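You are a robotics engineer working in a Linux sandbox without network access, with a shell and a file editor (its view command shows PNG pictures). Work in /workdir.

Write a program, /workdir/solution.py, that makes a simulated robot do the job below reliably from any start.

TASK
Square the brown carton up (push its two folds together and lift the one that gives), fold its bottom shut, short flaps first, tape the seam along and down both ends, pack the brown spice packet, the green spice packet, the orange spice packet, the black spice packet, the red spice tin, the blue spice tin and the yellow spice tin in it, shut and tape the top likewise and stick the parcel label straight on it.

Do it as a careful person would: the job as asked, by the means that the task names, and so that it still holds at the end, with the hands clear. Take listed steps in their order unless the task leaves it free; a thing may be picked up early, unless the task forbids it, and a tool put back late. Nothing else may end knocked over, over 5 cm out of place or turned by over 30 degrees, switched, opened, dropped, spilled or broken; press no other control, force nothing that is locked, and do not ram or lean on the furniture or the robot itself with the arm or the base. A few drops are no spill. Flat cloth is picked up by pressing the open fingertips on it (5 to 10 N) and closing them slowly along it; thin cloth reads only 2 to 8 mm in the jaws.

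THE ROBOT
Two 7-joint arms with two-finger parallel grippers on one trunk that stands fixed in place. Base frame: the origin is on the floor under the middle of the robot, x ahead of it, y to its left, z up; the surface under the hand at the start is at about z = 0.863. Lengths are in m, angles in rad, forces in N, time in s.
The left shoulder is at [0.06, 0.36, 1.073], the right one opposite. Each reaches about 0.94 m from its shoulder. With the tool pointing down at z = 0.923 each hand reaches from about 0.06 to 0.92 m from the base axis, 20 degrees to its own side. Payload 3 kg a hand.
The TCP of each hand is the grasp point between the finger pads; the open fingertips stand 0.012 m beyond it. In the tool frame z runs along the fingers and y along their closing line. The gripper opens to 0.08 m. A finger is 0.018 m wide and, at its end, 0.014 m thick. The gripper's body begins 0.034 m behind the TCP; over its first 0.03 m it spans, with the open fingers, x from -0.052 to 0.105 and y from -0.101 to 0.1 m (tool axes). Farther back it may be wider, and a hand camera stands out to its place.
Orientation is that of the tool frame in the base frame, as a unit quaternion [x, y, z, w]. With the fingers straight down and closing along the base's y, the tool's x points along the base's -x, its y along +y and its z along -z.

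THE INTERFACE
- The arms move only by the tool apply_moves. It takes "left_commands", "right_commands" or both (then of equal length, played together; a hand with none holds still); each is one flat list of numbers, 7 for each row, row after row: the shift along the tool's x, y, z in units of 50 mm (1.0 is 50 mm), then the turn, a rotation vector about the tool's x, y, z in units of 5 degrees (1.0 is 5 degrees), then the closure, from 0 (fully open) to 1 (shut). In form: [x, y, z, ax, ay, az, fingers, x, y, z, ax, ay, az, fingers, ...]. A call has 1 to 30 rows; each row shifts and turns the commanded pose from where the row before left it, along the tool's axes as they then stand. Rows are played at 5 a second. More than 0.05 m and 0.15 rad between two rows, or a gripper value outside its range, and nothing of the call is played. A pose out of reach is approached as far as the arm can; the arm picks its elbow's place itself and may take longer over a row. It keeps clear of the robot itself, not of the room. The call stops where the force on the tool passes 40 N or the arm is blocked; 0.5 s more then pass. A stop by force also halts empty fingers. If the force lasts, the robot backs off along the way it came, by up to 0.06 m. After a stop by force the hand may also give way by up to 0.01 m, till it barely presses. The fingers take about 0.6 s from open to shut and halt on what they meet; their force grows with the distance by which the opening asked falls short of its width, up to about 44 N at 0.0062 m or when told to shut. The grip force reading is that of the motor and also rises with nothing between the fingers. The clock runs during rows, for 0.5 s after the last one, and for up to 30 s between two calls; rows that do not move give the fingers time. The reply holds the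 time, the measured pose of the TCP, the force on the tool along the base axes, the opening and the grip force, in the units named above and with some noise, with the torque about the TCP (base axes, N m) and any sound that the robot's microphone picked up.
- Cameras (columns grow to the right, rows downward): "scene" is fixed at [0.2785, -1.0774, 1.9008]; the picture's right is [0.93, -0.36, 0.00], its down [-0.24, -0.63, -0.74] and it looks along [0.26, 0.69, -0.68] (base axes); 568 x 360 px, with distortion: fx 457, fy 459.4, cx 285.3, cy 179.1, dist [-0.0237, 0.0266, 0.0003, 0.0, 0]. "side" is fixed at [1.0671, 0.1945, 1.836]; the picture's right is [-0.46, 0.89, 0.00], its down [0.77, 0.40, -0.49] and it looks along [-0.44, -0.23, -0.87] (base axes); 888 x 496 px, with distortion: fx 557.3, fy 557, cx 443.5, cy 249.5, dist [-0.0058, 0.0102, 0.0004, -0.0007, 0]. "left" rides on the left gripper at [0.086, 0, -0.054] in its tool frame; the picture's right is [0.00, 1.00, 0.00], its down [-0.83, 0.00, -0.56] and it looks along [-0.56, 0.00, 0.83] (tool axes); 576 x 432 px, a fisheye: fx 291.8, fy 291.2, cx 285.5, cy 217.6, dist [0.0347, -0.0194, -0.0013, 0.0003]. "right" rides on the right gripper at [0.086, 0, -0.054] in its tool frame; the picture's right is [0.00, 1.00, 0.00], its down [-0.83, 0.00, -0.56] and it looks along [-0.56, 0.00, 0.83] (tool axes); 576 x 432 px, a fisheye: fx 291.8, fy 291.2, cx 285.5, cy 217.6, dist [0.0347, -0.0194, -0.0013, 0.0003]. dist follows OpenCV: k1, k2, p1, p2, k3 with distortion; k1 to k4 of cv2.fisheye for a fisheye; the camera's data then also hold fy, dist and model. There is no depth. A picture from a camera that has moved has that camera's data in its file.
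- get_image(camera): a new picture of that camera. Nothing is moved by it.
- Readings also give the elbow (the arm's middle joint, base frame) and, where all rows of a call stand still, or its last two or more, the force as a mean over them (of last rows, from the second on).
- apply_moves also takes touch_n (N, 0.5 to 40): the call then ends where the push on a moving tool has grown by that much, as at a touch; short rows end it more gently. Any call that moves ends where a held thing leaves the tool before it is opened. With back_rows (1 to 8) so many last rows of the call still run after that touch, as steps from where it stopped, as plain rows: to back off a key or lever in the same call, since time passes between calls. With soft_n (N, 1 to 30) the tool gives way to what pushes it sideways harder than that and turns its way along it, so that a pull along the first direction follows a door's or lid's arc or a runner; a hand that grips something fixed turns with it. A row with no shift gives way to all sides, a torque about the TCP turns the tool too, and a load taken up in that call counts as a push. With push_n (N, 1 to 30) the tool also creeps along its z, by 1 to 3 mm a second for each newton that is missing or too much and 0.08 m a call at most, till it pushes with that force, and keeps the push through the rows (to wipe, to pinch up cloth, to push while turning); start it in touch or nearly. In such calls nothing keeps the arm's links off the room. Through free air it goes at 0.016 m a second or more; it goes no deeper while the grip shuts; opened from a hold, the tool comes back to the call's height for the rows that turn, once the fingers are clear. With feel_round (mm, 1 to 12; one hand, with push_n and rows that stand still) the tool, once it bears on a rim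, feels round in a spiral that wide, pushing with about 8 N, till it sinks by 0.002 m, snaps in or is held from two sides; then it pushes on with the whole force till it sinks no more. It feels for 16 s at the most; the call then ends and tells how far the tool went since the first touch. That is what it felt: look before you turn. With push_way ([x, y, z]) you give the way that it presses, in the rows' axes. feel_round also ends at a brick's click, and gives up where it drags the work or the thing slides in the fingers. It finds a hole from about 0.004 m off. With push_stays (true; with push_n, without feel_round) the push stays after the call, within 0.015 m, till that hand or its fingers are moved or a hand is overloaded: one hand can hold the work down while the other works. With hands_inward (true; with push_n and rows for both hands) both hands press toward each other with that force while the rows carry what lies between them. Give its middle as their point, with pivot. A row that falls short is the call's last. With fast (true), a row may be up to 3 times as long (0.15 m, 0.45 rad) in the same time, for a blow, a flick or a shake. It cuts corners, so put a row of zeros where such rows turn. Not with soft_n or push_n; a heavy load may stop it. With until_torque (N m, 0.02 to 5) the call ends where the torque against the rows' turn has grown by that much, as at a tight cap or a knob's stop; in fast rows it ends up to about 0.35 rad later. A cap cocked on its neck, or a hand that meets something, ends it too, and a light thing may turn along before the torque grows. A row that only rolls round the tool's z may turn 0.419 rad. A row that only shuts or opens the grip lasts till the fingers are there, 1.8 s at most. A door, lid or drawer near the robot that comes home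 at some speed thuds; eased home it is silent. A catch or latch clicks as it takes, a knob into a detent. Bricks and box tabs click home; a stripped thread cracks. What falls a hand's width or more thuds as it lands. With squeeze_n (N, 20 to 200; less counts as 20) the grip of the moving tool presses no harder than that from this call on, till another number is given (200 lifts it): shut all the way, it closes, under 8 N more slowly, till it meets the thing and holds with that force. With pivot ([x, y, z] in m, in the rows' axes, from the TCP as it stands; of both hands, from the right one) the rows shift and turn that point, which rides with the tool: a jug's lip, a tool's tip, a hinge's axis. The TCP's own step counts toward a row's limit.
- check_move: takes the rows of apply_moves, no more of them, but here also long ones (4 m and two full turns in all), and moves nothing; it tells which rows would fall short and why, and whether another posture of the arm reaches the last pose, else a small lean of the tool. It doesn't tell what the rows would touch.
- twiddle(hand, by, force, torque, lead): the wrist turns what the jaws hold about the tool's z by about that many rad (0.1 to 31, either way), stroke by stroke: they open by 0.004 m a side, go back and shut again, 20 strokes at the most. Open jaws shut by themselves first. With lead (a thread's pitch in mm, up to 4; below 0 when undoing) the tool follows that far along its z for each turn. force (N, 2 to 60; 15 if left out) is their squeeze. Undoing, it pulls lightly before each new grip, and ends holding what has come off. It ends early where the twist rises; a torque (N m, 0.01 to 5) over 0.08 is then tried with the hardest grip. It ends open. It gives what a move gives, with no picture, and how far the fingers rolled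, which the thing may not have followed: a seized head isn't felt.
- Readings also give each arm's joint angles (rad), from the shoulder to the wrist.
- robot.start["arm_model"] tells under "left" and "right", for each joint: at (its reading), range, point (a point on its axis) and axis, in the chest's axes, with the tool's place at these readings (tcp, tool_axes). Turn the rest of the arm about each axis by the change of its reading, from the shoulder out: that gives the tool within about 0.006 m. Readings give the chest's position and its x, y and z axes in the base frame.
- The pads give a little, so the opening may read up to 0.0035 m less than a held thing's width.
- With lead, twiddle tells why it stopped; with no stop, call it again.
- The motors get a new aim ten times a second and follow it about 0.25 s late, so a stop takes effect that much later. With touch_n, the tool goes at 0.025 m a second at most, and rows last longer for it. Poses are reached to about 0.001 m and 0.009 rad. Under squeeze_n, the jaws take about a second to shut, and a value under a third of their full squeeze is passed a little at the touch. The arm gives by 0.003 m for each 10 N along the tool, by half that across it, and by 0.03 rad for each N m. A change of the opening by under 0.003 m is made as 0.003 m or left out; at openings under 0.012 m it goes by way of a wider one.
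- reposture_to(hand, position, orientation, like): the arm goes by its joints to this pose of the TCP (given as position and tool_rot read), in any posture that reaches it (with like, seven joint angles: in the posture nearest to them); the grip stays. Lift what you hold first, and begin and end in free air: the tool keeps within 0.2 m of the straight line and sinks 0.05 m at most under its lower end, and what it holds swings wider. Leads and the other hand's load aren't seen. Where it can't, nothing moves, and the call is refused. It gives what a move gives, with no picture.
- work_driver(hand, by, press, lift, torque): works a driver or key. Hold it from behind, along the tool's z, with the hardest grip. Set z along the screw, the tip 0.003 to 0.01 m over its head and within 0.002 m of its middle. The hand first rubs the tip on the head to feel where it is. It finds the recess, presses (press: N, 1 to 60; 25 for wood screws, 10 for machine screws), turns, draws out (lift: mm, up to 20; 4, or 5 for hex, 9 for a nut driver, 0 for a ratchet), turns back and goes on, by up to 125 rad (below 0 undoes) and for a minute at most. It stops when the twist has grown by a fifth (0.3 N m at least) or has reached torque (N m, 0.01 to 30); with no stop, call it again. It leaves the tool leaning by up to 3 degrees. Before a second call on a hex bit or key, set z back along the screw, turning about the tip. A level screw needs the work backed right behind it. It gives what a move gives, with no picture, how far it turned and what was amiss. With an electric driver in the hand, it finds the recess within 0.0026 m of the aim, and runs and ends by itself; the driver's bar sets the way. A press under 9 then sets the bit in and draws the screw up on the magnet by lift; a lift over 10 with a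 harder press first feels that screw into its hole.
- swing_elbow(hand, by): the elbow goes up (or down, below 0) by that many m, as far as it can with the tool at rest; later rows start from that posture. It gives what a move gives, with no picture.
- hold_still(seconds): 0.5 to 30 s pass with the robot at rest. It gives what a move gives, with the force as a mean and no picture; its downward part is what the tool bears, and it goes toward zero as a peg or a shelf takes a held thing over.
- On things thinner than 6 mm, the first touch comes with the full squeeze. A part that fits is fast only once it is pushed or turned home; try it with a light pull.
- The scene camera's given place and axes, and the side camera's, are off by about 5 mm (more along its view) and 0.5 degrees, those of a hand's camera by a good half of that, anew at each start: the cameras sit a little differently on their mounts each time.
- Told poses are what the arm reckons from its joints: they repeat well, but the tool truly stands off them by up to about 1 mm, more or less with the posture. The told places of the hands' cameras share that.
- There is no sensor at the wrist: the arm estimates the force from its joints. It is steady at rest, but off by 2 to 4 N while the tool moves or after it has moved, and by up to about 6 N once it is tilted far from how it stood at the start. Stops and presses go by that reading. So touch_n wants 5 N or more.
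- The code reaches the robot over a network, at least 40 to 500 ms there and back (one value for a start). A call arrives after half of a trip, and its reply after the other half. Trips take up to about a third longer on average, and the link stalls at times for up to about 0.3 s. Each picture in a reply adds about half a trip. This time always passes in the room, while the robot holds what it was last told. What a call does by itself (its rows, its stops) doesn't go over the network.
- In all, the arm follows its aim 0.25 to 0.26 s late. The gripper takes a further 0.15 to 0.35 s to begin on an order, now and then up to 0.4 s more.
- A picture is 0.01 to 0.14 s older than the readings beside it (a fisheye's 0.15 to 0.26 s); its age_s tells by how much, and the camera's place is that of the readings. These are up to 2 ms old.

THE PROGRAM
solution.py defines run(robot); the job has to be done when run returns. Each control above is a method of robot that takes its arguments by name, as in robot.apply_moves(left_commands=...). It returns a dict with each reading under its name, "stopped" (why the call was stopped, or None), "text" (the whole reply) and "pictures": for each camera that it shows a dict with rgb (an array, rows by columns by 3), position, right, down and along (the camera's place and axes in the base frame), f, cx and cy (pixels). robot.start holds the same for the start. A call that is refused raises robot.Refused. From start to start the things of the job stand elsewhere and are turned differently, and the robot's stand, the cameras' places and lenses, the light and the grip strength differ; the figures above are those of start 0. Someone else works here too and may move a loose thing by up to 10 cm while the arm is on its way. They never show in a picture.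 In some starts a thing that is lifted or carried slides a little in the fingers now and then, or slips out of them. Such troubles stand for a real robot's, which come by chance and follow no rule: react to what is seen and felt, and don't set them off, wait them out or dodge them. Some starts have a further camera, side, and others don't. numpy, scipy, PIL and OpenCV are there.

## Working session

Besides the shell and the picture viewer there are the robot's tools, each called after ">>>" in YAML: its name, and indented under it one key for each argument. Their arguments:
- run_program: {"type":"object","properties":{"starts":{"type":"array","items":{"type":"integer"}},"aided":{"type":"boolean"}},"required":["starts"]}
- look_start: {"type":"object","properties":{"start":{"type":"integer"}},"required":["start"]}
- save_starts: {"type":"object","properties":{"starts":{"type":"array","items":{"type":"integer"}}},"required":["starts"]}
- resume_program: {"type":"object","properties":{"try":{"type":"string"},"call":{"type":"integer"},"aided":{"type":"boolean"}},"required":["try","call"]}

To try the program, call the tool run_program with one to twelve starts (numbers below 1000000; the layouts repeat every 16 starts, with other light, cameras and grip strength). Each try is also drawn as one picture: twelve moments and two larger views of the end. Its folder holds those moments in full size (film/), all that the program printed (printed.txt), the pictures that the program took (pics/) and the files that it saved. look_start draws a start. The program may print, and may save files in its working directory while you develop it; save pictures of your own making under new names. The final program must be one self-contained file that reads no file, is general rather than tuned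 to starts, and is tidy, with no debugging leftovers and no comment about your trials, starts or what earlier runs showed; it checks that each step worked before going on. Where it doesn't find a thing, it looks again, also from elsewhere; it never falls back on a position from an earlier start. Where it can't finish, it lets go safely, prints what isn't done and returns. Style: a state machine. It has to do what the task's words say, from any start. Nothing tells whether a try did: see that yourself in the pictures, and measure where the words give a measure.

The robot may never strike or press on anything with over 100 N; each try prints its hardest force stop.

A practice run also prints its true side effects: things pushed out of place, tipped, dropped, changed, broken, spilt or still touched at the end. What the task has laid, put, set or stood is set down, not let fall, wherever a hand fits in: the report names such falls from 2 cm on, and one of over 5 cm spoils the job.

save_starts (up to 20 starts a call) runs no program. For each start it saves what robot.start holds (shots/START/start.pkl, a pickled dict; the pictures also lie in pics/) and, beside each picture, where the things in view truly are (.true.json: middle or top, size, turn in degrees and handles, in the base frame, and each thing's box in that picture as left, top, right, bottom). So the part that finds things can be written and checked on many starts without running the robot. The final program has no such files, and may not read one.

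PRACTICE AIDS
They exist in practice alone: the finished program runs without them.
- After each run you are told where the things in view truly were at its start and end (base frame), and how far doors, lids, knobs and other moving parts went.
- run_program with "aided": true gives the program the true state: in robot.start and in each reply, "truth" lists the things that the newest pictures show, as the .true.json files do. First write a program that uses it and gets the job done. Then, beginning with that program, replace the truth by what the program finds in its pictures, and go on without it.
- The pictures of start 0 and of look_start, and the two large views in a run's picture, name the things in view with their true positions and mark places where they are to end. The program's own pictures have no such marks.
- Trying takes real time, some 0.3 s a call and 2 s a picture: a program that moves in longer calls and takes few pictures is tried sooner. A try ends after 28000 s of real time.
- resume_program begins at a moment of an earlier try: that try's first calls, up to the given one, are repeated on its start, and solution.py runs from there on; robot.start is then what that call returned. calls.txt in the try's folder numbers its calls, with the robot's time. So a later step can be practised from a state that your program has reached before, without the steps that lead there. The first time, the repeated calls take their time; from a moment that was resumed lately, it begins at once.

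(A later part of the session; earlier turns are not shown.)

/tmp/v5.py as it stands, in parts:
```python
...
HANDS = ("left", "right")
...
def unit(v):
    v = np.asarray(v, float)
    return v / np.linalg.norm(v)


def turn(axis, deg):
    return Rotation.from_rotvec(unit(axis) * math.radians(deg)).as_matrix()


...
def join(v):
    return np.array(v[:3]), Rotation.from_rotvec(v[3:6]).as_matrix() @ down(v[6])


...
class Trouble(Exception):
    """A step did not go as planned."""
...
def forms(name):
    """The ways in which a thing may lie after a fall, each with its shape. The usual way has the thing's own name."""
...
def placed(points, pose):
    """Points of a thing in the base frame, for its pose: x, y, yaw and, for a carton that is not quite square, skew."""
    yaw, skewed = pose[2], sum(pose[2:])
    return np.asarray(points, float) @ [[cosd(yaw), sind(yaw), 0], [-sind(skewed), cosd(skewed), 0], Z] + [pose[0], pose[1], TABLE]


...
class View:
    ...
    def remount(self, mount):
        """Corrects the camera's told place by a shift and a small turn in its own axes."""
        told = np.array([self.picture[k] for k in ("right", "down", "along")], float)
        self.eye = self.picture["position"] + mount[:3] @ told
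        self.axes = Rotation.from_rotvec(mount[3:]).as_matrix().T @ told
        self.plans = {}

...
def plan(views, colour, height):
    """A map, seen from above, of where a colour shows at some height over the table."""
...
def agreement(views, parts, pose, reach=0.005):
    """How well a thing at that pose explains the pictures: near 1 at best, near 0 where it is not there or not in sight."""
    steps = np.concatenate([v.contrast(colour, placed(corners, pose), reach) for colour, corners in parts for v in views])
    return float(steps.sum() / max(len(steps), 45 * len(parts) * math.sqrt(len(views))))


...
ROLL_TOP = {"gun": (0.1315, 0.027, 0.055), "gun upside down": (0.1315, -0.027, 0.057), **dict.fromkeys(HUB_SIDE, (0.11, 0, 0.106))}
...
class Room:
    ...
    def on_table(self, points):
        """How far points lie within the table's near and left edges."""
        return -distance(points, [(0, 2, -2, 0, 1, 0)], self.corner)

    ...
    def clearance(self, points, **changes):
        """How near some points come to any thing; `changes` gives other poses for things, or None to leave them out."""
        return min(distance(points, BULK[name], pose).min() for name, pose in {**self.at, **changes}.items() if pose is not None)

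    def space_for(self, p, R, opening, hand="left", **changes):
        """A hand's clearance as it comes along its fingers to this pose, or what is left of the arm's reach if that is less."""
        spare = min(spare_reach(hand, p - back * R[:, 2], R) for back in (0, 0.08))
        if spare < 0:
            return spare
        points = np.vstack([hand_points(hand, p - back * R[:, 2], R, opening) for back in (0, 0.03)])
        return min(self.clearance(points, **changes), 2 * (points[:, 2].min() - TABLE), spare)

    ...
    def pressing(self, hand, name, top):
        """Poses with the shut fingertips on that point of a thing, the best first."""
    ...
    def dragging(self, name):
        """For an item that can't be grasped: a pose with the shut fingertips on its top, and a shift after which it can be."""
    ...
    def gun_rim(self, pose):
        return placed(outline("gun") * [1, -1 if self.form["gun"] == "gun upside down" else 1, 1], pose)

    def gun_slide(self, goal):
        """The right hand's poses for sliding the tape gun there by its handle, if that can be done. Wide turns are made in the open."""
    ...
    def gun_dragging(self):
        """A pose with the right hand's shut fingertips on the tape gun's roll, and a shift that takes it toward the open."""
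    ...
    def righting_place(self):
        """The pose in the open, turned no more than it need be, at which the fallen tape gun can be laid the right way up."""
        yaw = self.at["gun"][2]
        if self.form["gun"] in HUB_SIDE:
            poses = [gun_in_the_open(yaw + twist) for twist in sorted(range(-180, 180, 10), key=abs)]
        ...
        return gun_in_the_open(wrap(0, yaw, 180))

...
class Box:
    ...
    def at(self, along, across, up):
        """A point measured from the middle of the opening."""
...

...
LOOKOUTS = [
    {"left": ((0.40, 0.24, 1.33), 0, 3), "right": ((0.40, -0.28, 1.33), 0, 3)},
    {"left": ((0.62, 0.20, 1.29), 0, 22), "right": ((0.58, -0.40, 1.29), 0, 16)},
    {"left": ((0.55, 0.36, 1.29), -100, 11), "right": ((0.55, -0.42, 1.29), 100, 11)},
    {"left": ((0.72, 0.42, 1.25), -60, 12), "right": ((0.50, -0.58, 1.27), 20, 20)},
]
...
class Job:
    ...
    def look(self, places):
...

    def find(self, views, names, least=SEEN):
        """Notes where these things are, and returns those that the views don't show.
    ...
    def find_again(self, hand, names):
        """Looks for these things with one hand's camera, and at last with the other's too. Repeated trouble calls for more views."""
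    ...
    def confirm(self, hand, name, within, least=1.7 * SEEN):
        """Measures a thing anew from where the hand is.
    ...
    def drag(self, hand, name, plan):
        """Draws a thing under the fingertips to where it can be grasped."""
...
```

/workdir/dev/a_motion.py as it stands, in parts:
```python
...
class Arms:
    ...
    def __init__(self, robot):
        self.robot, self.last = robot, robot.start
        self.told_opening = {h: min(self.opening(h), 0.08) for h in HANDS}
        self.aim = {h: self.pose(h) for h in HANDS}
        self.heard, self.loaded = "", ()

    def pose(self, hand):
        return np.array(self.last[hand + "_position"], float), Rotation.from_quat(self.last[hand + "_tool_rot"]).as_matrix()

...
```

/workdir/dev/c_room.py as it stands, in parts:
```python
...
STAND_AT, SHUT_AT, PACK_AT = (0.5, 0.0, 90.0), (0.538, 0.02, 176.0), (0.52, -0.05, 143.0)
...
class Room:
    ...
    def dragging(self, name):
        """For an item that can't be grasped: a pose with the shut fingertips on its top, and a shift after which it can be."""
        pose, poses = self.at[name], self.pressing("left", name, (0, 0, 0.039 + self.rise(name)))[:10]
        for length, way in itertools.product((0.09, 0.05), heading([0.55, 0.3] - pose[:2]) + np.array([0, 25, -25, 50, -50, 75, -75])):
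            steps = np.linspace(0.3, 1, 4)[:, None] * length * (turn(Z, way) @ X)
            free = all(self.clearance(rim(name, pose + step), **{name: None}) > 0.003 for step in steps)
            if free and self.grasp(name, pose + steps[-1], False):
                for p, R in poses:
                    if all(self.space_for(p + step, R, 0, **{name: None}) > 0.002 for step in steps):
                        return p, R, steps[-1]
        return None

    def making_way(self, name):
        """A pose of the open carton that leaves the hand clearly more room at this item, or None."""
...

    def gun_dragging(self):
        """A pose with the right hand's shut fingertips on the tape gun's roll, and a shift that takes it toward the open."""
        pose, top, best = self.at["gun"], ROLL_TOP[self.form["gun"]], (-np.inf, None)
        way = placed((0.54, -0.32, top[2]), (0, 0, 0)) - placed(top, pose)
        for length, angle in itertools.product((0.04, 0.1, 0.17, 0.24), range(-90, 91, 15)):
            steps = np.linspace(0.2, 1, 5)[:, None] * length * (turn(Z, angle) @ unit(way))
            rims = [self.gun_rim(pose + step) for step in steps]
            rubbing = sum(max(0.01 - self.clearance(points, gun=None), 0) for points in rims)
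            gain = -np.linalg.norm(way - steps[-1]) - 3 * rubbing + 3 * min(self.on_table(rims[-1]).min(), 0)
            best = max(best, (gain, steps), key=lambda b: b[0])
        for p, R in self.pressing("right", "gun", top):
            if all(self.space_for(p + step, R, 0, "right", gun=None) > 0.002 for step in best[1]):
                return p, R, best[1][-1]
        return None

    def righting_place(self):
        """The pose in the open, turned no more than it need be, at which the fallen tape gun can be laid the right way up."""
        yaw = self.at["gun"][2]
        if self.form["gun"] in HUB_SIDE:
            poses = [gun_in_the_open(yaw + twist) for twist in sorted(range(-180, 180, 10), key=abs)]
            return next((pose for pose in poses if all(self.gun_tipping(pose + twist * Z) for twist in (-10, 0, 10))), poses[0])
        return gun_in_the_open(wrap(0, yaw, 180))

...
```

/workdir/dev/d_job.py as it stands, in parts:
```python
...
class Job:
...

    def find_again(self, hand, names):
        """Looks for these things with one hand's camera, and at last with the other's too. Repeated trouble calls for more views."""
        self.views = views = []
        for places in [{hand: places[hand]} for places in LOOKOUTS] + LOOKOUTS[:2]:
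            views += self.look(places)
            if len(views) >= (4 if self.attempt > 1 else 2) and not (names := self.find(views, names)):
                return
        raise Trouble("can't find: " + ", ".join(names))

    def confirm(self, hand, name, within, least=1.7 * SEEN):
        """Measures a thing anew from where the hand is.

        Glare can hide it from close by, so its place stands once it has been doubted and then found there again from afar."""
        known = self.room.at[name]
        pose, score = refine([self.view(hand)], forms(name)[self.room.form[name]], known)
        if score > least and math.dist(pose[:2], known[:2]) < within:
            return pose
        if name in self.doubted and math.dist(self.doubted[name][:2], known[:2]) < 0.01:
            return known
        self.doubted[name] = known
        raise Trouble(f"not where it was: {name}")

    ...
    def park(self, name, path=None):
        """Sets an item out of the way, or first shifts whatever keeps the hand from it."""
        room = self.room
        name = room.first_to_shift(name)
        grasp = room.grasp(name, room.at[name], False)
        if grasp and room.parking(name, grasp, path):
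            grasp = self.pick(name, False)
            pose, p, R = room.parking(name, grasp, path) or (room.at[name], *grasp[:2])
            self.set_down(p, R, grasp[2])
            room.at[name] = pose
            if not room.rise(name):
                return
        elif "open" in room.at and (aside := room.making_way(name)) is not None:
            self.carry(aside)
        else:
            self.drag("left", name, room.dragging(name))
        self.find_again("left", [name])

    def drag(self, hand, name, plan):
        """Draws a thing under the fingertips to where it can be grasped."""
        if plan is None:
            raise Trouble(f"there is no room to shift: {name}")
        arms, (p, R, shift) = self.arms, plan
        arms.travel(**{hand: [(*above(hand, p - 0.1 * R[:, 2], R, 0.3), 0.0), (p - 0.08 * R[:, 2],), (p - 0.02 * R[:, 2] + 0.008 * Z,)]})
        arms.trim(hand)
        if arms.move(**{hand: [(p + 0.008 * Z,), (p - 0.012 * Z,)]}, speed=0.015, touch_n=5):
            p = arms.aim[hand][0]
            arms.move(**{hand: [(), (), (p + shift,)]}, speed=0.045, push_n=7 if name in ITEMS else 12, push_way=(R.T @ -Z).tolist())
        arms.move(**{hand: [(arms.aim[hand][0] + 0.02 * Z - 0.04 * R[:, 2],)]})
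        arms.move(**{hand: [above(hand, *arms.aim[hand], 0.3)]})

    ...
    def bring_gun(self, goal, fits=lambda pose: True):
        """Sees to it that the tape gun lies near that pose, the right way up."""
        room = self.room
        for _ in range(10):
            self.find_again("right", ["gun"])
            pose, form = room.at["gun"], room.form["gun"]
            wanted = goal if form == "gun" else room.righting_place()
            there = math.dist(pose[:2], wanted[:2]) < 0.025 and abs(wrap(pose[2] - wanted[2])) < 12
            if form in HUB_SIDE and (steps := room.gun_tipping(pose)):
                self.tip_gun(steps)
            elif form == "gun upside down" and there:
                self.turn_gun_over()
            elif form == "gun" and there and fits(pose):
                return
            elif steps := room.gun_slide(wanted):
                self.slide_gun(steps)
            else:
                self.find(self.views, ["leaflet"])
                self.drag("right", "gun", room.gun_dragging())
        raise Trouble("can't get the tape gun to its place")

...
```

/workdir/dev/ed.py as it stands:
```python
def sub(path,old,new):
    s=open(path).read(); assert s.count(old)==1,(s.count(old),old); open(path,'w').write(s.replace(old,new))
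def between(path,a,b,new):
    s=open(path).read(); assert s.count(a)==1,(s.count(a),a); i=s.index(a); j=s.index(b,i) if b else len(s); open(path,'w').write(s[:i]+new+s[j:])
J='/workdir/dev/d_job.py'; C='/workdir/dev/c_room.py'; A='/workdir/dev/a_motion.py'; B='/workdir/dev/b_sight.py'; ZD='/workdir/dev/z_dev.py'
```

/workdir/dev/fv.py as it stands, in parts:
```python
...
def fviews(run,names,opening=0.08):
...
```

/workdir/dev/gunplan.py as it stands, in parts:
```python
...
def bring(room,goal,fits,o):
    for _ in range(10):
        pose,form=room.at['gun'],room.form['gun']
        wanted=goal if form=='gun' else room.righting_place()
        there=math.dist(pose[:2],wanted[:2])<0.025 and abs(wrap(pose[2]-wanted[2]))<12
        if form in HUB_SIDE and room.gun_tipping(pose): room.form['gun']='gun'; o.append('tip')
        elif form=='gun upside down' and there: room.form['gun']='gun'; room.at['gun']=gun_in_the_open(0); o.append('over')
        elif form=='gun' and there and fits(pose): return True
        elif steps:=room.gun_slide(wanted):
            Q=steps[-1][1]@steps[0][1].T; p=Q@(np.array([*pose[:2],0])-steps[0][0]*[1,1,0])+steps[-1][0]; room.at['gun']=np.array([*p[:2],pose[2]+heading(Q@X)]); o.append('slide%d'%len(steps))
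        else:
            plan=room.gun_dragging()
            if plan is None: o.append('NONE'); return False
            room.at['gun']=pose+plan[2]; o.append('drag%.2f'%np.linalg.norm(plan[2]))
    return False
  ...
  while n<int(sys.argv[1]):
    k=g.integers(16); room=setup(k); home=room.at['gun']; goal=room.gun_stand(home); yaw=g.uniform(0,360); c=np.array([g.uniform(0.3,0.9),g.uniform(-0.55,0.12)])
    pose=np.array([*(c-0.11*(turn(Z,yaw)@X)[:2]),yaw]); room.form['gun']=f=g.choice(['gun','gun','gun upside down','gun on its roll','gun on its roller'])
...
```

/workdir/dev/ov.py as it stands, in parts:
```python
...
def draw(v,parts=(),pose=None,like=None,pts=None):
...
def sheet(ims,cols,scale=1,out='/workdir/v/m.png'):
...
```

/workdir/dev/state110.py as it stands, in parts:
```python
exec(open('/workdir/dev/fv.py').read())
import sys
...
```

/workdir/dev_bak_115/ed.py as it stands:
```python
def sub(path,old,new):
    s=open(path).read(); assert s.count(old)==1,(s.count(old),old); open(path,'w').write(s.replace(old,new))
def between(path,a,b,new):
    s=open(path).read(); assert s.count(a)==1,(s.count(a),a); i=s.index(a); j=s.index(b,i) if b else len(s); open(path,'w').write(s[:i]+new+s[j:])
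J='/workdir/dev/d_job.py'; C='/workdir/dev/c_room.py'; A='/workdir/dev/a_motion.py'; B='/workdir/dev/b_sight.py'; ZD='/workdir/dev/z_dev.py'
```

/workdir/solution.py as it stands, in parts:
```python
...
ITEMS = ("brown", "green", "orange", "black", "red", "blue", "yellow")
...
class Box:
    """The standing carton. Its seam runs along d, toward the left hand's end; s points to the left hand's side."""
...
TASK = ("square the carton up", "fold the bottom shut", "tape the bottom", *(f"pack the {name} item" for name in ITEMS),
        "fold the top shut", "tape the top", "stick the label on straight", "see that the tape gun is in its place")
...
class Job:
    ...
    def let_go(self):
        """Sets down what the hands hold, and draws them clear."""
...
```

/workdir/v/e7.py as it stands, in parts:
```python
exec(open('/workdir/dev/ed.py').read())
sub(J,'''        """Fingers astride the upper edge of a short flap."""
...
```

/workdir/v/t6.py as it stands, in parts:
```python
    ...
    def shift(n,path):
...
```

```bash
cd /workdir && python3 - <<'E'
exec(open('dev/ed.py').read())
between(J,'    def find_again(self, hand, names):','    def confirm(','''    def find_again(self, first, names):
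        """Looks for these things with one hand's camera, and at last with the other's. Repeated trouble calls for more views."""
        for hand in sorted(HANDS, key=lambda hand: hand != first):
            self.views = views = []
            for places in LOOKOUTS:
                views += self.look({hand: places[hand]})
                if len(views) >= (4 if self.attempt > 1 else 2) and not (names := self.find(views, names)):
                    return
        raise Trouble("can't find: " + ", ".join(names))

''')
between(C,'    def gun_dragging(self):','    def righting_place(','''    def gun_dragging(self):
        """A hand, its pose with the shut fingertips on the tape gun's roll, and a shift that takes the gun toward the open."""
        pose, top, shifts = self.at["gun"], ROLL_TOP[self.form["gun"]], []
        way = placed((0.54, -0.32, top[2]), (0, 0, 0)) - placed(top, pose)
        for length, angle in itertools.product((0.04, 0.1, 0.17, 0.24), range(-90, 91, 15)):
            steps = np.linspace(0.2, 1, 5)[:, None] * length * (turn(Z, angle) @ unit(way))
            rims = [self.gun_rim(pose + step) for step in steps]
            rubbing = sum(max(0.01 - self.clearance(points, gun=None), 0) for points in rims)
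            shifts.append((np.linalg.norm(way - steps[-1]) + 3 * rubbing - 3 * min(self.on_table(rims[-1]).min(), 0), steps))
        poses = [(hand, *pose) for hand in ("right", "left") for pose in self.pressing(hand, "gun", top)]
        for (_, steps), (hand, p, R) in itertools.product(sorted(shifts, key=lambda shift: shift[0])[:8], poses):
            if all(self.space_for(p + step, R, 0, hand, gun=None) > 0.002 for step in steps[::-1]):
                return hand, p, R, steps[-1]
        return None

''')
sub(C,'''        """For an item that can't be grasped: a pose with the shut fingertips on its top, and a shift after which it can be."""''',
'''        """For an item that can't be grasped: a hand, its pose with the fingertips on the item, and a shift after which it can be."""''')
sub(C,'''                        return p, R, steps[-1]
        return None

    def making_way''','''                        return "left", p, R, steps[-1]
        return None

    def making_way''')
sub(J,'self.drag("left", name, room.dragging(name))','self.drag(name, room.dragging(name))')
sub(J,'def drag(self, hand, name, plan):','def drag(self, name, plan):')
sub(J,'arms, (p, R, shift) = self.arms, plan','arms, (hand, p, R, shift) = self.arms, plan')
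sub(J,'self.drag("right", "gun", room.gun_dragging())','self.drag("gun", room.gun_dragging())')
sub('/workdir/dev/gunplan.py','''room.at['gun']=pose+plan[2]; o.append('drag%.2f'%np.linalg.norm(plan[2]))''','''room.at['gun']=pose+plan[3]; o.append('drag%s%.2f'%(plan[0][0],np.linalg.norm(plan[3])))''')
sub('/workdir/dev/gunplan.py','''c=np.array([g.uniform(0.3,0.9),g.uniform(-0.55,0.12)])''','''c=np.array([g.uniform(0.3,0.9),g.uniform(-0.55,0.12) if len(sys.argv)<3 else g.uniform(-0.1,0.26)])''')
E
cat dev/lib.py; cat > /tmp/t2.py <<'E'
exec(open('/workdir/dev/fv.py').read()); exec(open('/tmp/st.txt').read())
class Rb: start={h+k:v for h in HANDS for k,v in (('_opening',0.08),('_position',[0,0,0]),('_tool_rot',[0,1,0,0]))}
job=restored(Rb); room=job.room; room.at['open']=np.array([0.539,0.02,176.]); job.lifted={'gun'}
import time
for names in (['552_right','554_right','557_right','559_right'],['561_left'],['561_left','549_left']):
    vs=fviews('121_start110',names)
    for v in vs: v.remount(job.mounts[v.hand])
    print(job.find(vs,['gun']),room.at['gun'],room.form['gun'],agreement(vs,forms('gun')[room.form['gun']],room.at['gun']))
t=time.time(); print(room.gun_slide(job.gun_home), room.gun_dragging(), time.time()-t)
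vs=fviews('121_start110',['554_right','561_left','549_left','562_right'])
for v in vs: v.remount(job.mounts[v.hand])
ims=[draw(v,forms('gun')[room.form['gun']],room.at['gun']) for v in vs[:3]]
sheet(ims,3,0.9)
E
python3 /tmp/t2.py; time python3 dev/gunplan.py 60 far
```

```text
import glob,sys
sys.path.insert(0,'/workdir/dev')
exec(''.join(open(f).read() for f in sorted(glob.glob('/workdir/dev/[a-y]_*.py'))))
['gun'] [ 0.6803 -0.4719 -3.3628] gun 0.0
[] [7.34180473e-01 2.32027924e-01 2.63779626e+02] gun 0.5840892791748047
[] [7.34607647e-01 2.34476337e-01 2.63696587e+02] gun 0.6129651665687561
None ('left', array([0.75100941, 0.08980918, 0.93224877]), array([[ 0.93969262,  0.33682409,  0.05939117],
       [ 0.34202014, -0.92541658, -0.16317591],
       [ 0.        ,  0.17364818, -0.98480775]]), array([ 0.01128477, -0.16962504,  0.        ])) 0.3770327568054199
7 upside down [0.39 0.24] 342 False dragr0.10 dragr0.04 dragr0.04 dragr0.04 dragr0.04 dragr0.04 dragr0.04 dragr0.04 dragr0.04 dragr0.04 [5.0000e-01 2.4000e-01 3.4217e+02] 5s
9  [0.69 0.16] 3 False dragl0.04 dragr0.04 dragr0.04 dragr0.10 dragr0.04 dragr0.04 dragr0.04 dragr0.04 dragr0.04 dragr0.04 [0.44 0.16 2.55] 4s
9  [0.68 0.15] 351 False dragl0.04 dragl0.04 dragl0.04 dragl0.04 dragl0.04 dragl0.04 dragl0.04 dragl0.04 dragl0.04 dragl0.04 [5.6000e-01 1.5000e-01 3.5089e+02] 4s
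8 on its roll [0.43 0.23] 159 False dragr0.10 dragr0.10 dragr0.04 dragr0.04 dragr0.04 dragr0.04 dragr0.04 dragr0.04 dragr0.04 dragr0.04 [  0.64   0.16 159.4 ] 5s
9 on its roller [0.36 0.25] 22 False dragr0.10 dragr0.04 dragr0.04 dragr0.04 dragr0.04 dragr0.04 dragr0.04 dragr0.04 dragr0.04 dragr0.04 [ 0.33  0.11 22.26] 5s
7  [0.69 0.24] 347 False dragl0.10 dragl0.04 dragl0.04 dragl0.04 dragl0.04 dragl0.04 dragl0.04 dragl0.04 dragl0.04 dragl0.04 [5.9000e-01 1.5000e-01 3.4721e+02] 4s
15  [0.71 0.2 ] 348 False dragl0.10 dragl0.04 dragl0.04 dragl0.04 dragl0.04 dragl0.04 dragl0.04 dragl0.04 dragl0.04 dragl0.04 [6.100e-01 1.400e-01 3.477e+02] 4s
14  [0.79 0.25] 340 False dragl0.17 dragl0.10 dragl0.04 dragl0.04 dragl0.04 dragl0.04 dragl0.04 dragl0.04 dragl0.04 dragl0.04 [6.3000e-01 1.4000e-01 3.4016e+02] 4s
6 on its roll [0.55 0.23] 200 False dragr0.04 dragr0.04 dragr0.04 dragr0.04 dragr0.04 dragr0.04 dragr0.10 dragr0.04 dragr0.04 dragr0.04 [  0.71   0.25 200.35] 5s
8 on its roll [0.47 0.25] 142 False dragr0.17 dragr0.04 dragr0.04 dragr0.04 dragr0.04 dragr0.04 dragr0.04 dragr0.04 dragr0.04 dragr0.04 [7.2000e-01 1.2000e-01 1.4201e+02] 4s
9  [0.52 0.22] 192 False dragr0.04 dragr0.04 dragr0.04 dragr0.04 dragr0.04 dragr0.10 dragr0.04 dragr0.04 dragr0.04 dragr0.04 [  0.69   0.23 191.52] 4s
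9  [0.77 0.23] 202 False dragl0.17 dragr0.04 dragr0.04 dragr0.10 dragr0.04 dragr0.04 dragr0.04 dragr0.04 dragr0.04 dragr0.04 [  0.68   0.26 202.19] 4s
0 on its roll [0.5  0.24] 47 False dragr0.17 dragr0.04 dragr0.04 dragr0.04 dragr0.04 dragr0.04 dragr0.04 dragr0.04 dragr0.04 dragr0.04 [ 0.32  0.06 47.03] 5s
12 on its roller [0.73 0.14] 325 True dragl0.04 dragr0.04 dragr0.04 dragr0.24 dragr0.17 slide14 tip slide14 [ 0.47 -0.34 -3.43] 2s
4  [0.35 0.2 ] 25 False dragr0.10 dragr0.04 dragr0.04 dragr0.04 dragr0.04 dragr0.04 dragr0.04 dragr0.04 dragr0.04 dragr0.04 [ 0.3   0.1  24.87] 5s
1 on its roll [0.74 0.2 ] 353 False dragl0.10 dragl0.04 dragl0.04 dragl0.04 dragl0.04 dragl0.04 dragl0.04 dragl0.04 dragl0.04 dragl0.04 [5.9000e-01 1.4000e-01 3.5317e+02] 4s
6  [0.76 0.24] 13 False dragl0.17 dragr0.17 dragr0.04 dragr0.04 dragr0.04 dragr0.04 dragr0.10 dragr0.04 dragr0.04 dragr0.04 [ 0.39  0.14 12.62] 4s
8 on its roll [0.64 0.23] 133 False dragr0.04 dragr0.04 dragr0.04 dragr0.04 dragr0.04 dragr0.04 dragr0.04 dragr0.04 dragr0.04 dragr0.04 [7.4000e-01 9.0000e-02 1.3268e+02] 4s
4 upside down [0.65 0.19] 160 False dragr0.04 dragr0.04 dragr0.04 dragr0.04 dragr0.04 dragr0.04 dragr0.04 dragr0.04 dragr0.04 dragr0.04 [7.0000e-01 1.2000e-01 1.6015e+02] 4s
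12 upside down [0.69 0.24] 100 True dragl0.17 dragl0.04 dragr0.04 dragr0.24 slide14 over slide6 [ 0.47 -0.34 -3.43] 1s
7 on its roller [0.73 0.21] 350 False dragl0.10 dragl0.04 dragl0.10 dragl0.04 dragl0.04 dragl0.04 dragl0.04 dragl0.04 dragl0.04 dragl0.04 [5.7000e-01 1.6000e-01 3.4989e+02] 4s
5 on its roller [0.57 0.23] 144 False dragr0.04 dragr0.04 dragr0.04 dragr0.04 dragr0.04 dragr0.04 dragr0.04 dragr0.04 dragr0.04 dragr0.04 [7.1000e-01 1.2000e-01 1.4436e+02] 4s
14  [0.46 0.22] 350 False dragr0.10 dragr0.04 dragl0.10 dragl0.04 dragl0.04 dragl0.04 dragl0.04 dragl0.04 dragl0.04 dragl0.04 [5.3000e-01 1.7000e-01 3.5045e+02] 4s
10 on its roller [0.46 0.25] 166 False dragr0.10 dragr0.04 dragr0.04 dragr0.04 dragr0.04 dragr0.04 dragr0.10 dragr0.17 dragr0.04 dragr0.04 [  0.63   0.18 166.47] 5s
2 on its roll [0.87 0.14] 39 True dragl0.04 dragl0.04 dragr0.04 dragr0.04 dragr0.24 dragr0.24 tip slide14 [ 0.55 -0.45  9.2 ] 2s
9  [0.65 0.22] 170 False dragr0.04 dragr0.04 dragr0.04 dragr0.04 dragr0.04 dragr0.04 dragr0.04 dragr0.04 dragr0.04 dragr0.04 [  0.69   0.18 170.31] 5s
7 on its roll [0.75 0.23] 319 False dragl0.17 dragr0.04 dragr0.04 dragr0.04 dragr0.04 dragr0.04 dragr0.04 dragr0.04 dragr0.04 dragr0.04 [6.8000e-01 1.1000e-01 3.1862e+02] 4s
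9  [0.65 0.26] 120 False dragl0.10 dragr0.04 dragl0.04 dragr0.04 dragr0.04 dragr0.04 dragr0.04 dragl0.04 dragl0.04 dragr0.04 [7.8000e-01 6.0000e-02 1.1958e+02] 4s
15  [0.44 0.24] 230 False dragr0.04 dragr0.04 dragr0.04 dragr0.04 dragr0.04 dragr0.04 dragr0.04 dragr0.04 dragr0.04 dragr0.04 [  0.5    0.3  230.11] 5s
1 on its roller [0.82 0.25] 7 False dragl0.24 dragr0.04 dragr0.04 dragr0.04 dragr0.04 dragr0.04 dragr0.04 dragr0.04 dragr0.04 dragr0.04 [0.44 0.14 6.76] 5s
4 on its roll [0.7  0.24] 177 False dragl0.17 dragr0.10 dragr0.04 dragr0.04 dragr0.04 dragr0.04 dragr0.04 dragr0.04 dragr0.04 dragr0.04 [  0.67   0.19 176.76] 5s
3 on its roll [0.77 0.24] 209 False dragl0.24 dragr0.04 dragr0.04 dragr0.04 dragr0.04 dragr0.04 dragr0.04 dragr0.04 dragr0.04 dragr0.04 [  0.67   0.27 208.72] 5s
2  [0.47 0.25] 325 False dragr0.17 dragl0.10 dragl0.04 dragl0.04 dragl0.04 dragl0.04 dragl0.04 dragl0.04 dragl0.04 dragl0.04 [6.5000e-01 1.4000e-01 3.2546e+02] 4s
4  [0.55 0.2 ] 159 False dragr0.04 dragr0.04 dragr0.04 dragl0.10 dragr0.04 dragr0.04 dragr0.04 dragr0.04 dragr0.04 dragr0.04 [  0.64   0.16 158.89] 4s
13 on its roll [0.77 0.12] 147 True dragr0.04 dragr0.04 dragr0.24 dragr0.24 slide14 tip slide14 [ 0.52 -0.41 12.29] 1s
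3  [0.66 0.25] 307 False dragl0.17 dragl0.04 dragr0.04 dragr0.04 dragr0.04 dragr0.04 dragr0.04 dragr0.04 dragr0.24 slide14 [ 5.2000e-01 -3.7000e-01  3.7128e+02] 3s
2  [0.38 0.24] 33 False dragr0.10 dragr0.04 dragr0.04 dragr0.04 dragr0.04 dragr0.04 dragr0.04 dragr0.04 dragr0.04 dragr0.04 [ 0.38  0.11 33.12] 5s
bad 33
real	2m50.721s
user	2m50.853s
sys	0m0.024s
```

```bash
cd /workdir && cp dev/c_room.py /tmp/c_room_a.py && python3 - <<'E'
exec(open('dev/ed.py').read())
sub(C,'''        way = placed((0.54, -0.32, top[2]), (0, 0, 0)) - placed(top, pose)
        for length''','''        x, y, _ = placed(top, pose)
        way = np.array([0.54 - x, -0.32 - y, 0] if y < SHUT_AT[1] else [(0.76 if x > 0.5 else 0.32) - x, -0.1 - y, 0])
        for length''')
E
(timeout 280 python3 dev/gunplan.py 60 far > /tmp/g1.txt &  timeout 280 python3 dev/gunplan.py 100 > /tmp/g2.txt; wait); cut -c1-170 /tmp/g1.txt; cut -c1-170 /tmp/g2.txt
```

```text
7 upside down [0.39 0.24] 342 False dragr0.04 dragr0.04 dragr0.04 dragr0.04 dragr0.04 dragr0.04 dragr0.04 dragr0.04 dragr0.04 dragr0.04 [3.6000e-01 2.5000e-01 3.4217e+02]
9  [0.69 0.16] 3 False dragl0.04 dragr0.04 dragl0.04 dragl0.04 dragl0.04 dragl0.04 dragl0.04 dragl0.04 dragl0.04 dragl0.04 [0.57 0.15 2.55] 4s
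9  [0.68 0.15] 351 False dragl0.04 dragl0.04 dragl0.04 dragl0.04 dragl0.04 dragl0.04 dragl0.04 dragl0.04 dragl0.04 dragl0.04 [6.1000e-01 1.3000e-01 3.5089e+02] 4s
8 on its roll [0.43 0.23] 159 False dragr0.04 dragr0.04 dragr0.04 dragr0.04 dragr0.04 dragr0.04 dragr0.04 dragr0.04 dragr0.04 dragr0.04 [  0.46   0.16 159.4 ] 5s
9 on its roller [0.36 0.25] 22 False dragr0.10 dragr0.04 dragl0.04 dragr0.04 dragr0.04 dragr0.04 dragr0.04 dragr0.04 dragr0.04 dragr0.04 [ 0.31  0.11 22.26] 5s
7  [0.69 0.24] 347 False dragl0.10 dragl0.04 dragl0.04 dragl0.04 dragl0.04 dragl0.04 dragl0.04 dragl0.04 dragl0.04 dragl0.04 [6.1000e-01 1.5000e-01 3.4721e+02] 4s
15  [0.71 0.2 ] 348 False dragl0.10 dragl0.04 dragl0.04 dragl0.04 dragl0.04 dragl0.04 dragl0.04 dragl0.04 dragl0.04 dragl0.04 [6.800e-01 1.200e-01 3.477e+02] 3s
14  [0.79 0.25] 340 False dragl0.17 dragl0.04 dragl0.04 dragl0.04 dragl0.04 dragl0.04 dragl0.04 dragl0.04 dragl0.04 dragl0.04 [6.1000e-01 1.4000e-01 3.4016e+02] 3s
6 on its roll [0.55 0.23] 200 False dragr0.17 dragr0.04 dragr0.04 dragl0.04 dragl0.04 dragl0.04 dragl0.04 dragl0.04 dragl0.04 dragl0.04 [  0.85   0.21 200.35] 4s
8 on its roll [0.47 0.25] 142 False dragr0.04 dragr0.04 dragr0.04 dragr0.04 dragr0.04 dragr0.04 dragr0.04 dragr0.04 dragr0.04 dragr0.04 [  0.48   0.17 142.01] 5s
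9  [0.52 0.22] 192 False dragr0.10 dragr0.04 dragl0.04 dragl0.04 dragl0.04 dragl0.04 NONE [8.1000e-01 1.7000e-01 1.9152e+02] 3s
9  [0.77 0.23] 202 False dragl0.10 dragl0.04 dragl0.04 dragl0.04 dragl0.04 dragl0.04 dragl0.04 dragl0.04 dragl0.04 dragl0.04 [  0.81   0.26 202.19] 4s
0 on its roll [0.5  0.24] 47 True dragr0.17 dragr0.04 dragr0.04 dragr0.04 dragr0.10 dragr0.24 tip dragr0.24 slide14 [ 0.61 -0.37  4.79] 3s
12 on its roller [0.73 0.14] 325 True dragl0.04 dragr0.04 dragr0.04 dragr0.04 dragr0.24 dragr0.17 slide14 tip slide14 [ 0.47 -0.34 -3.43] 3s
4  [0.35 0.2 ] 25 False dragr0.04 dragr0.04 dragr0.04 dragr0.04 dragr0.04 dragr0.04 dragr0.04 dragr0.04 dragr0.04 dragr0.04 [ 0.31  0.1  24.87] 5s
1 on its roll [0.74 0.2 ] 353 False dragl0.10 dragl0.04 dragl0.04 dragl0.04 dragl0.04 dragl0.04 dragl0.04 dragl0.04 dragl0.04 dragl0.04 [6.2000e-01 1.3000e-01 3.5317e+02]
6  [0.76 0.24] 13 False dragl0.10 dragl0.04 dragl0.04 dragl0.04 dragl0.04 dragl0.04 dragl0.04 dragl0.04 dragl0.04 dragl0.04 [ 0.53  0.15 12.62] 4s
8 on its roll [0.64 0.23] 133 True dragl0.24 dragr0.17 dragr0.24 dragr0.24 slide14 tip slide14 [ 0.56 -0.42  5.8 ] 1s
4 upside down [0.65 0.19] 160 False dragl0.10 dragl0.04 dragl0.04 dragl0.04 dragl0.04 dragl0.04 dragl0.04 dragl0.04 dragl0.04 dragl0.04 [8.0000e-01 1.0000e-01 1.6015e+02]
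12 upside down [0.69 0.24] 100 True dragl0.17 dragl0.04 dragl0.04 dragr0.10 dragr0.17 slide14 over slide6 [ 0.47 -0.34 -3.43] 2s
7 on its roller [0.73 0.21] 350 False dragl0.10 dragl0.04 dragl0.04 dragl0.04 dragl0.04 dragl0.04 dragl0.04 dragl0.04 dragl0.04 dragl0.04 [6.2000e-01 1.4000e-01 3.4989e+0
5 on its roller [0.57 0.23] 144 False dragr0.10 dragr0.04 dragr0.04 dragr0.04 dragr0.04 dragr0.04 dragr0.04 dragr0.04 dragr0.04 dragr0.04 [7.0000e-01 1.1000e-01 1.4436e+0
14  [0.46 0.22] 350 False dragr0.04 dragr0.04 dragr0.04 dragr0.04 dragr0.04 dragr0.04 dragr0.04 dragr0.04 dragr0.04 dragr0.04 [2.9000e-01 2.1000e-01 3.5045e+02] 5s
10 on its roller [0.46 0.25] 166 False dragr0.10 dragr0.04 dragr0.04 dragr0.04 dragr0.04 dragr0.04 dragr0.04 dragr0.04 dragr0.04 dragr0.04 [4.5000e-01 1.6000e-01 1.6647e+
2 on its roll [0.87 0.14] 39 True dragl0.04 dragl0.04 dragr0.04 dragr0.24 slide6 tip slide14 [ 0.55 -0.45  9.2 ] 1s
9  [0.65 0.22] 170 False dragl0.04 dragl0.04 dragl0.04 dragl0.04 dragl0.04 dragl0.04 dragl0.04 dragl0.04 dragl0.04 dragl0.04 [7.3000e-01 1.7000e-01 1.7031e+02] 4s
7 on its roll [0.75 0.23] 319 False dragl0.17 dragl0.04 dragl0.04 dragl0.04 dragl0.04 dragl0.04 dragl0.04 dragl0.04 dragr0.04 dragr0.04 [6.8000e-01 7.0000e-02 3.1862e+02]
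14  [0.89 0.2 ] 45 True dragl0.10 dragl0.04 dragl0.04 dragl0.04 dragl0.17 dragr0.24 slide14 [ 0.68 -0.43 -3.17] 2s
15  [0.44 0.24] 230 False dragr0.04 dragr0.04 dragr0.04 dragr0.04 dragr0.04 dragr0.04 dragr0.04 dragr0.04 dragr0.04 dragr0.04 [  0.5    0.3  230.11] 5s
1 on its roller [0.82 0.25] 7 False dragl0.10 dragl0.04 dragr0.04 dragl0.04 dragl0.04 dragl0.04 dragr0.04 dragl0.04 dragr0.04 dragr0.04 [0.61 0.14 6.76] 4s
4 on its roll [0.7  0.24] 177 False dragl0.10 dragr0.04 dragr0.04 dragr0.04 dragr0.04 dragl0.04 dragl0.04 dragl0.04 dragl0.04 dragl0.04 [8.7000e-01 9.0000e-02 1.7676e+02]
3 on its roll [0.77 0.24] 209 False dragl0.04 dragl0.04 dragl0.04 dragl0.04 dragl0.04 dragl0.04 dragl0.04 dragl0.04 dragl0.04 dragl0.04 [  0.82   0.25 208.72] 4s
2  [0.47 0.25] 325 False dragl0.24 dragl0.10 dragl0.04 dragl0.04 dragl0.04 dragl0.04 dragl0.04 dragl0.04 dragl0.04 dragl0.04 [6.0000e-01 1.7000e-01 3.2546e+02] 4s
4  [0.55 0.2 ] 159 True dragr0.17 dragl0.04 dragl0.04 dragl0.04 dragl0.04 dragr0.24 slide14 [ 0.44 -0.43 13.4 ] 2s
2  [0.38 0.24] 33 False dragr0.10 dragr0.04 dragr0.04 dragr0.04 dragr0.04 dragr0.04 dragr0.04 dragr0.04 dragr0.04 dragr0.04 [ 0.29  0.09 33.12] 5s
bad 28
13  [ 0.89 -0.55] 50 False dragr0.04 dragr0.04 dragr0.04 dragr0.04 dragr0.04 dragr0.04 dragr0.04 dragr0.04 dragr0.04 dragr0.04 [ 0.81 -0.6  49.62] 3s
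bad 1
```

```bash
cd /workdir && cp /tmp/c_room_a.py dev/c_room.py && sed -n '530,556p' runs/121_start110/calls.txt | cut -c1-150; head -5 runs/121_start110/calls.txt | cut -c1-150; sed -n '420,434p' runs/116_start110/calls.txt | cut -c1-150
```

```text
530 1255.2 s apply_moves
531 1256.0 s apply_moves
532 1259.6 s apply_moves
533 1259.7 s get_image
534 1259.8 s get_image
535 1263.6 s apply_moves
536 1263.7 s get_image
537 1266.1 s apply_moves
538 1266.2 s get_image
539 1270.0 s apply_moves
540 1270.1 s get_image
541 1273.3 s apply_moves
542 1273.4 s get_image
543 1307.0 s apply_moves
544 1307.0 s get_image
545 1307.2 s get_image
546 1339.2 s apply_moves
547 1341.2 s apply_moves
548 1342.0 s apply_moves
549 1342.7 s apply_moves
550 1346.3 s apply_moves
551 1346.4 s get_image
552 1346.5 s get_image
553 1350.3 s apply_moves
554 1350.4 s get_image
555 1352.8 s apply_moves
556 1352.9 s get_image
1 2.4 s apply_moves
2 2.5 s get_image
3 2.6 s get_image
4 5.1 s apply_moves
5 5.1 s get_image
420 915.3 s apply_moves
421 919.1 s apply_moves
422 919.2 s get_image
423 921.0 s apply_moves
424 922.0 s apply_moves
425 922.1 s get_image
426 925.3 s apply_moves
427 928.2 s apply_moves
428 930.2 s apply_moves
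429 932.0 s apply_moves
430 938.6 s apply_moves
431 939.4 s apply_moves
432 940.4 s apply_moves
433 942.0 s apply_moves
434 945.6 s apply_moves
```

```bash
cd /workdir && cat > /tmp/probe2.txt <<'E'
def run(robot):
    job=restored(robot); arms=job.arms; job.side="top"; job.box=box=Box((0.539,0.02,176),0.103); job.room.at["open"]=box.pose
    job.packed=set(ITEMS); job.done=set(TASK[:11]); job.lifted={"gun"}; job.state="tape"; job.attempt=1
    drag=job.drag
    def logged(name,plan):
        print("drag",job.room.at[name].round(3),job.room.form[name],plan and (plan[0],plan[1].round(3),plan[3].round(3)))
        drag(name,plan); robot.get_image(camera="scene")
    job.drag=logged
    robot.get_image(camera="scene")
    job.let_go()
    job.run()
E
cat dev/[a-y]_*.py /tmp/st.txt /tmp/probe2.txt > solution.py
```

```text
(no output)
```

>>> resume_program:
  try: "121_start110"
  call: 549

```text
start 110: the program ran to its end; ended at 3022 s after 413 calls; force stops 2, the hardest at 49 N; side effects: none; picture: runs/122_start110/film.png
truly, at the start (base frame, m): brown carton middle [0.636, -0.056, 0.865], turned -80.0 degrees; spice packet middle [0.773, 0.138, 0.882], turned 167.0 degrees; brown carton inside top [0.593, -0.064, 0.951], turned -80.0 degrees; spice packet middle [0.828, 0.215, 0.882], turned 14.0 degrees; spice packet middle [0.415, 0.107, 0.882], turned 137.0 degrees; spice packet middle [0.704, 0.316, 0.882], turned -113.0 degrees; spice tin middle [0.676, 0.222, 0.882], turned -61.0 degrees; spice tin middle [0.581, 0.179, 0.882], turned -94.0 degrees; spice tin middle [0.561, 0.303, 0.882], turned -105.0 degrees; parcel label middle [0.676, -0.613, 0.938], turned -89.0 degrees; brown carton back wall middle [0.666,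 -0.223, 0.875], turned to 178.0 degrees (shut 90.0, open 0.0); brown carton back bottom flap middle [0.574, -0.24, 0.875], turned to 0.0 degrees (shut 90.0, open 0.0); brown carton right wall middle [0.672, -0.258, 0.868], turned to 2.0 degrees (shut 90.0, open 0.0); brown carton back top flap middle [0.758, -0.207, 0.875], turned to 0.0 degrees (shut 90.0, open 0.0); brown carton right bottom flap middle [0.584, -0.274, 0.868], turned to -0.0 degrees (shut 90.0, open 0.0); brown carton left wall middle [0.63, -0.022, 0.872], turned to 2.0 degrees (shut 90.0, open 0.0)
truly, at the end (base frame, m): brown carton middle [0.529, -0.066, 0.915], turned 176.0 degrees; parcel label middle [0.676, -0.613, 0.938], turned -89.0 degrees; red tape gun middle [0.719, -0.096, 0.95], turned -126.0 degrees; brown carton front top flap middle [0.532, -0.031, 0.992], turned to 52.7 degrees (shut 90.0, open 0.0); brown carton left top flap middle [0.614, 0.015, 0.964], turned to 87.8 degrees (shut 90.0, open 0.0); brown carton left wall middle [0.657, 0.012, 0.915], turned to 89.6 degrees (shut 90.0, open 0.0); brown carton back top flap middle [0.539, 0.073, 0.992], turned to 52.8 degrees (shut 90.0, open 0.0); carton leaflet middle [0.97, -0.104, 0.996], turned -94.0 degrees; brown carton right top flap middle [0.457, 0.027, 0.964], turned to 87.8 degrees (shut 90.0, open 0.0); brown carton back wall middle [0.541, 0.108, 0.915], turned to 90.4 degrees (shut 90.0, open 0.0); brown carton right wall middle [0.414, 0.03, 0.915], turned to 89.6 degrees (shut 90.0, open 0.0)
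truly, parts that move: brown carton back wall turns from 90 (shut) to 0 (open) degrees: 178 at the start, 90.4 to 178 on the way, 90.4 at the end; brown carton back bottom flap turns from 90 (shut) to 0 (open) degrees: 0 at the start, 0 to 0 on the way, 0 at the end; brown carton right wall turns from 90 (shut) to 0 (open) degrees: 2 at the start, 2 to 89.6 on the way, 89.6 at the end; brown carton back top flap turns from 90 (shut) to 0 (open) degrees: 0 at the start, 0 to 90.3 on the way, 52.8 at the end; brown carton right bottom flap turns from 90 (shut) to 0 (open) degrees: -0 at the start, -0 to 89.7 on the way, 89.7 at the end; brown carton left wall turns from 90 (shut) to 0 (open) degrees: 2 at the start, 2 to 89.6 on the way, 89.6 at the end; brown carton right top flap turns from 90 (shut) to 0 (open) degrees: 90 at the start, 87.8 to 90 on the way, 87.8 at the end; brown carton front top flap turns from 90 (shut) to 0 (open) degrees: 90.3 at the start, 52.7 to 90.3 on the way, 52.7 at the end
drag [9.35000e-01 1.63000e-01 2.35145e+02] gun on its roll ('left', array([0.88 , 0.065, 0.987]), array([-0.11, -0.13,  0.  ]))
drag [8.02000e-01 5.00000e-02 2.44535e+02] gun on its roll ('right', array([ 0.763, -0.041,  0.983]), array([-0.149, -0.188,  0.   ]))
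tape: stopped in row 17 (right hand): the force on the tool passed its limit at 49 N (the readings are from after the stop) (hand on the other arm); the commanded pose is now the measured one
drag [7.98000e-01 4.10000e-02 2.45561e+02] gun on its roll ('right', array([ 0.753, -0.059,  0.981]), array([-0.152, -0.186,  0.   ]))
tape: stopped in row 3 (right hand): the force on the tool passed its limit at 48 N (the readings are from after the stop); the commanded pose is now the measured one
drag [7.99000e-01 1.30000e-02 2.40612e+02] gun on its roll ('right', array([ 0.745, -0.083,  0.981]), array([-0.157, -0.182,  0.   ]))
drag [ 7.57000e-01 -2.60000e-02  2.40967e+02] gun on its roll ('right', array([ 0.704, -0.122,  0.981]), array([-0.153, -0.185,  0.   ]))
drag [7.97000e-01 3.80000e-02 2.40849e+02] gun on its roll ('right', array([ 0.744, -0.058,  0.981]), array([-0.147, -0.189,  0.   ]))
drag [8.19000e-01 4.10000e-02 2.34782e+02] gun on its roll ('right', array([ 0.763, -0.04 ,  0.983]), array([-0.149, -0.188,  0.   ]))
tape: the hand met something on its way to the tape gun
tape: the hand met something on its way to the tape gun
tape: the hand met something on its way to the tape gun
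tape: the hand met something on its way to the tape gun
tape: the hand met something on its way to the tape gun
tape: the hand met something on its way to the tape gun
tape: the hand met something on its way to the tape gun
tape: the hand met something on its way to the tape gun
tape: the hand met something on its way to the tape gun
Not done: tape the top; stick the label on straight; see that the tape gun is in its place.
```

```bash
cd /workdir; ls runs/122_start110/pics | grep png | tr '\n' ' '
```

```text
1006_left.png 1007_right.png 1009_right.png 1011_right.png 1013_right.png 1015_right.png 1017_left.png 1019_left.png 1021_left.png 1023_left.png 608_scene.png 614_left.png 615_right.png 617_right.png 619_right.png 621_right.png 629_scene.png 631_right.png 634_right.png 641_left.png 642_right.png 645_right.png 647_right.png 649_right.png 651_right.png 654_left.png 656_left.png 658_left.png 660_left.png 667_scene.png 669_right.png 671_right.png 673_right.png 675_right.png 677_left.png 679_left.png 681_left.png 683_left.png 692_left.png 693_right.png 695_right.png 697_right.png 699_right.png 701_right.png 703_left.png 705_left.png 707_left.png 709_left.png 717_scene.png 719_right.png 722_right.png 724_right.png 726_right.png 732_scene.png 734_right.png 736_right.png 738_right.png 740_right.png 742_left.png 744_left.png 746_left.png 748_left.png 756_scene.png 758_right.png 760_right.png 762_right.png 764_right.png 766_left.png 768_left.png 770_left.png 772_left.png 779_scene.png 781_right.png 784_right.png 786_right.png 788_right.png 790_left.png 792_left.png 794_left.png 796_left.png 807_left.png 808_right.png 810_right.png 812_right.png 814_right.png 816_right.png 818_left.png 820_left.png 822_left.png 824_left.png 834_left.png 835_right.png 838_right.png 841_right.png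 843_right.png 845_right.png 847_left.png 849_left.png 851_left.png 853_left.png 863_left.png 864_right.png 866_right.png 869_right.png 871_right.png 873_right.png 876_left.png 878_left.png 880_left.png 882_left.png 892_left.png 893_right.png 895_right.png 897_right.png 899_right.png 901_right.png 903_left.png 905_left.png 907_left.png 909_left.png 920_left.png 921_right.png 924_right.png 926_right.png 928_right.png 930_right.png 932_left.png 934_left.png 936_left.png 938_left.png 948_left.png 949_right.png 951_right.png 954_right.png 956_right.png 959_right.png 961_left.png 963_left.png 965_left.png 967_left.png 977_left.png 978_right.png 980_right.png 982_right.png 984_right.png 986_right.png 988_left.png 992_left.png 994_left.png 996_left.png 
```

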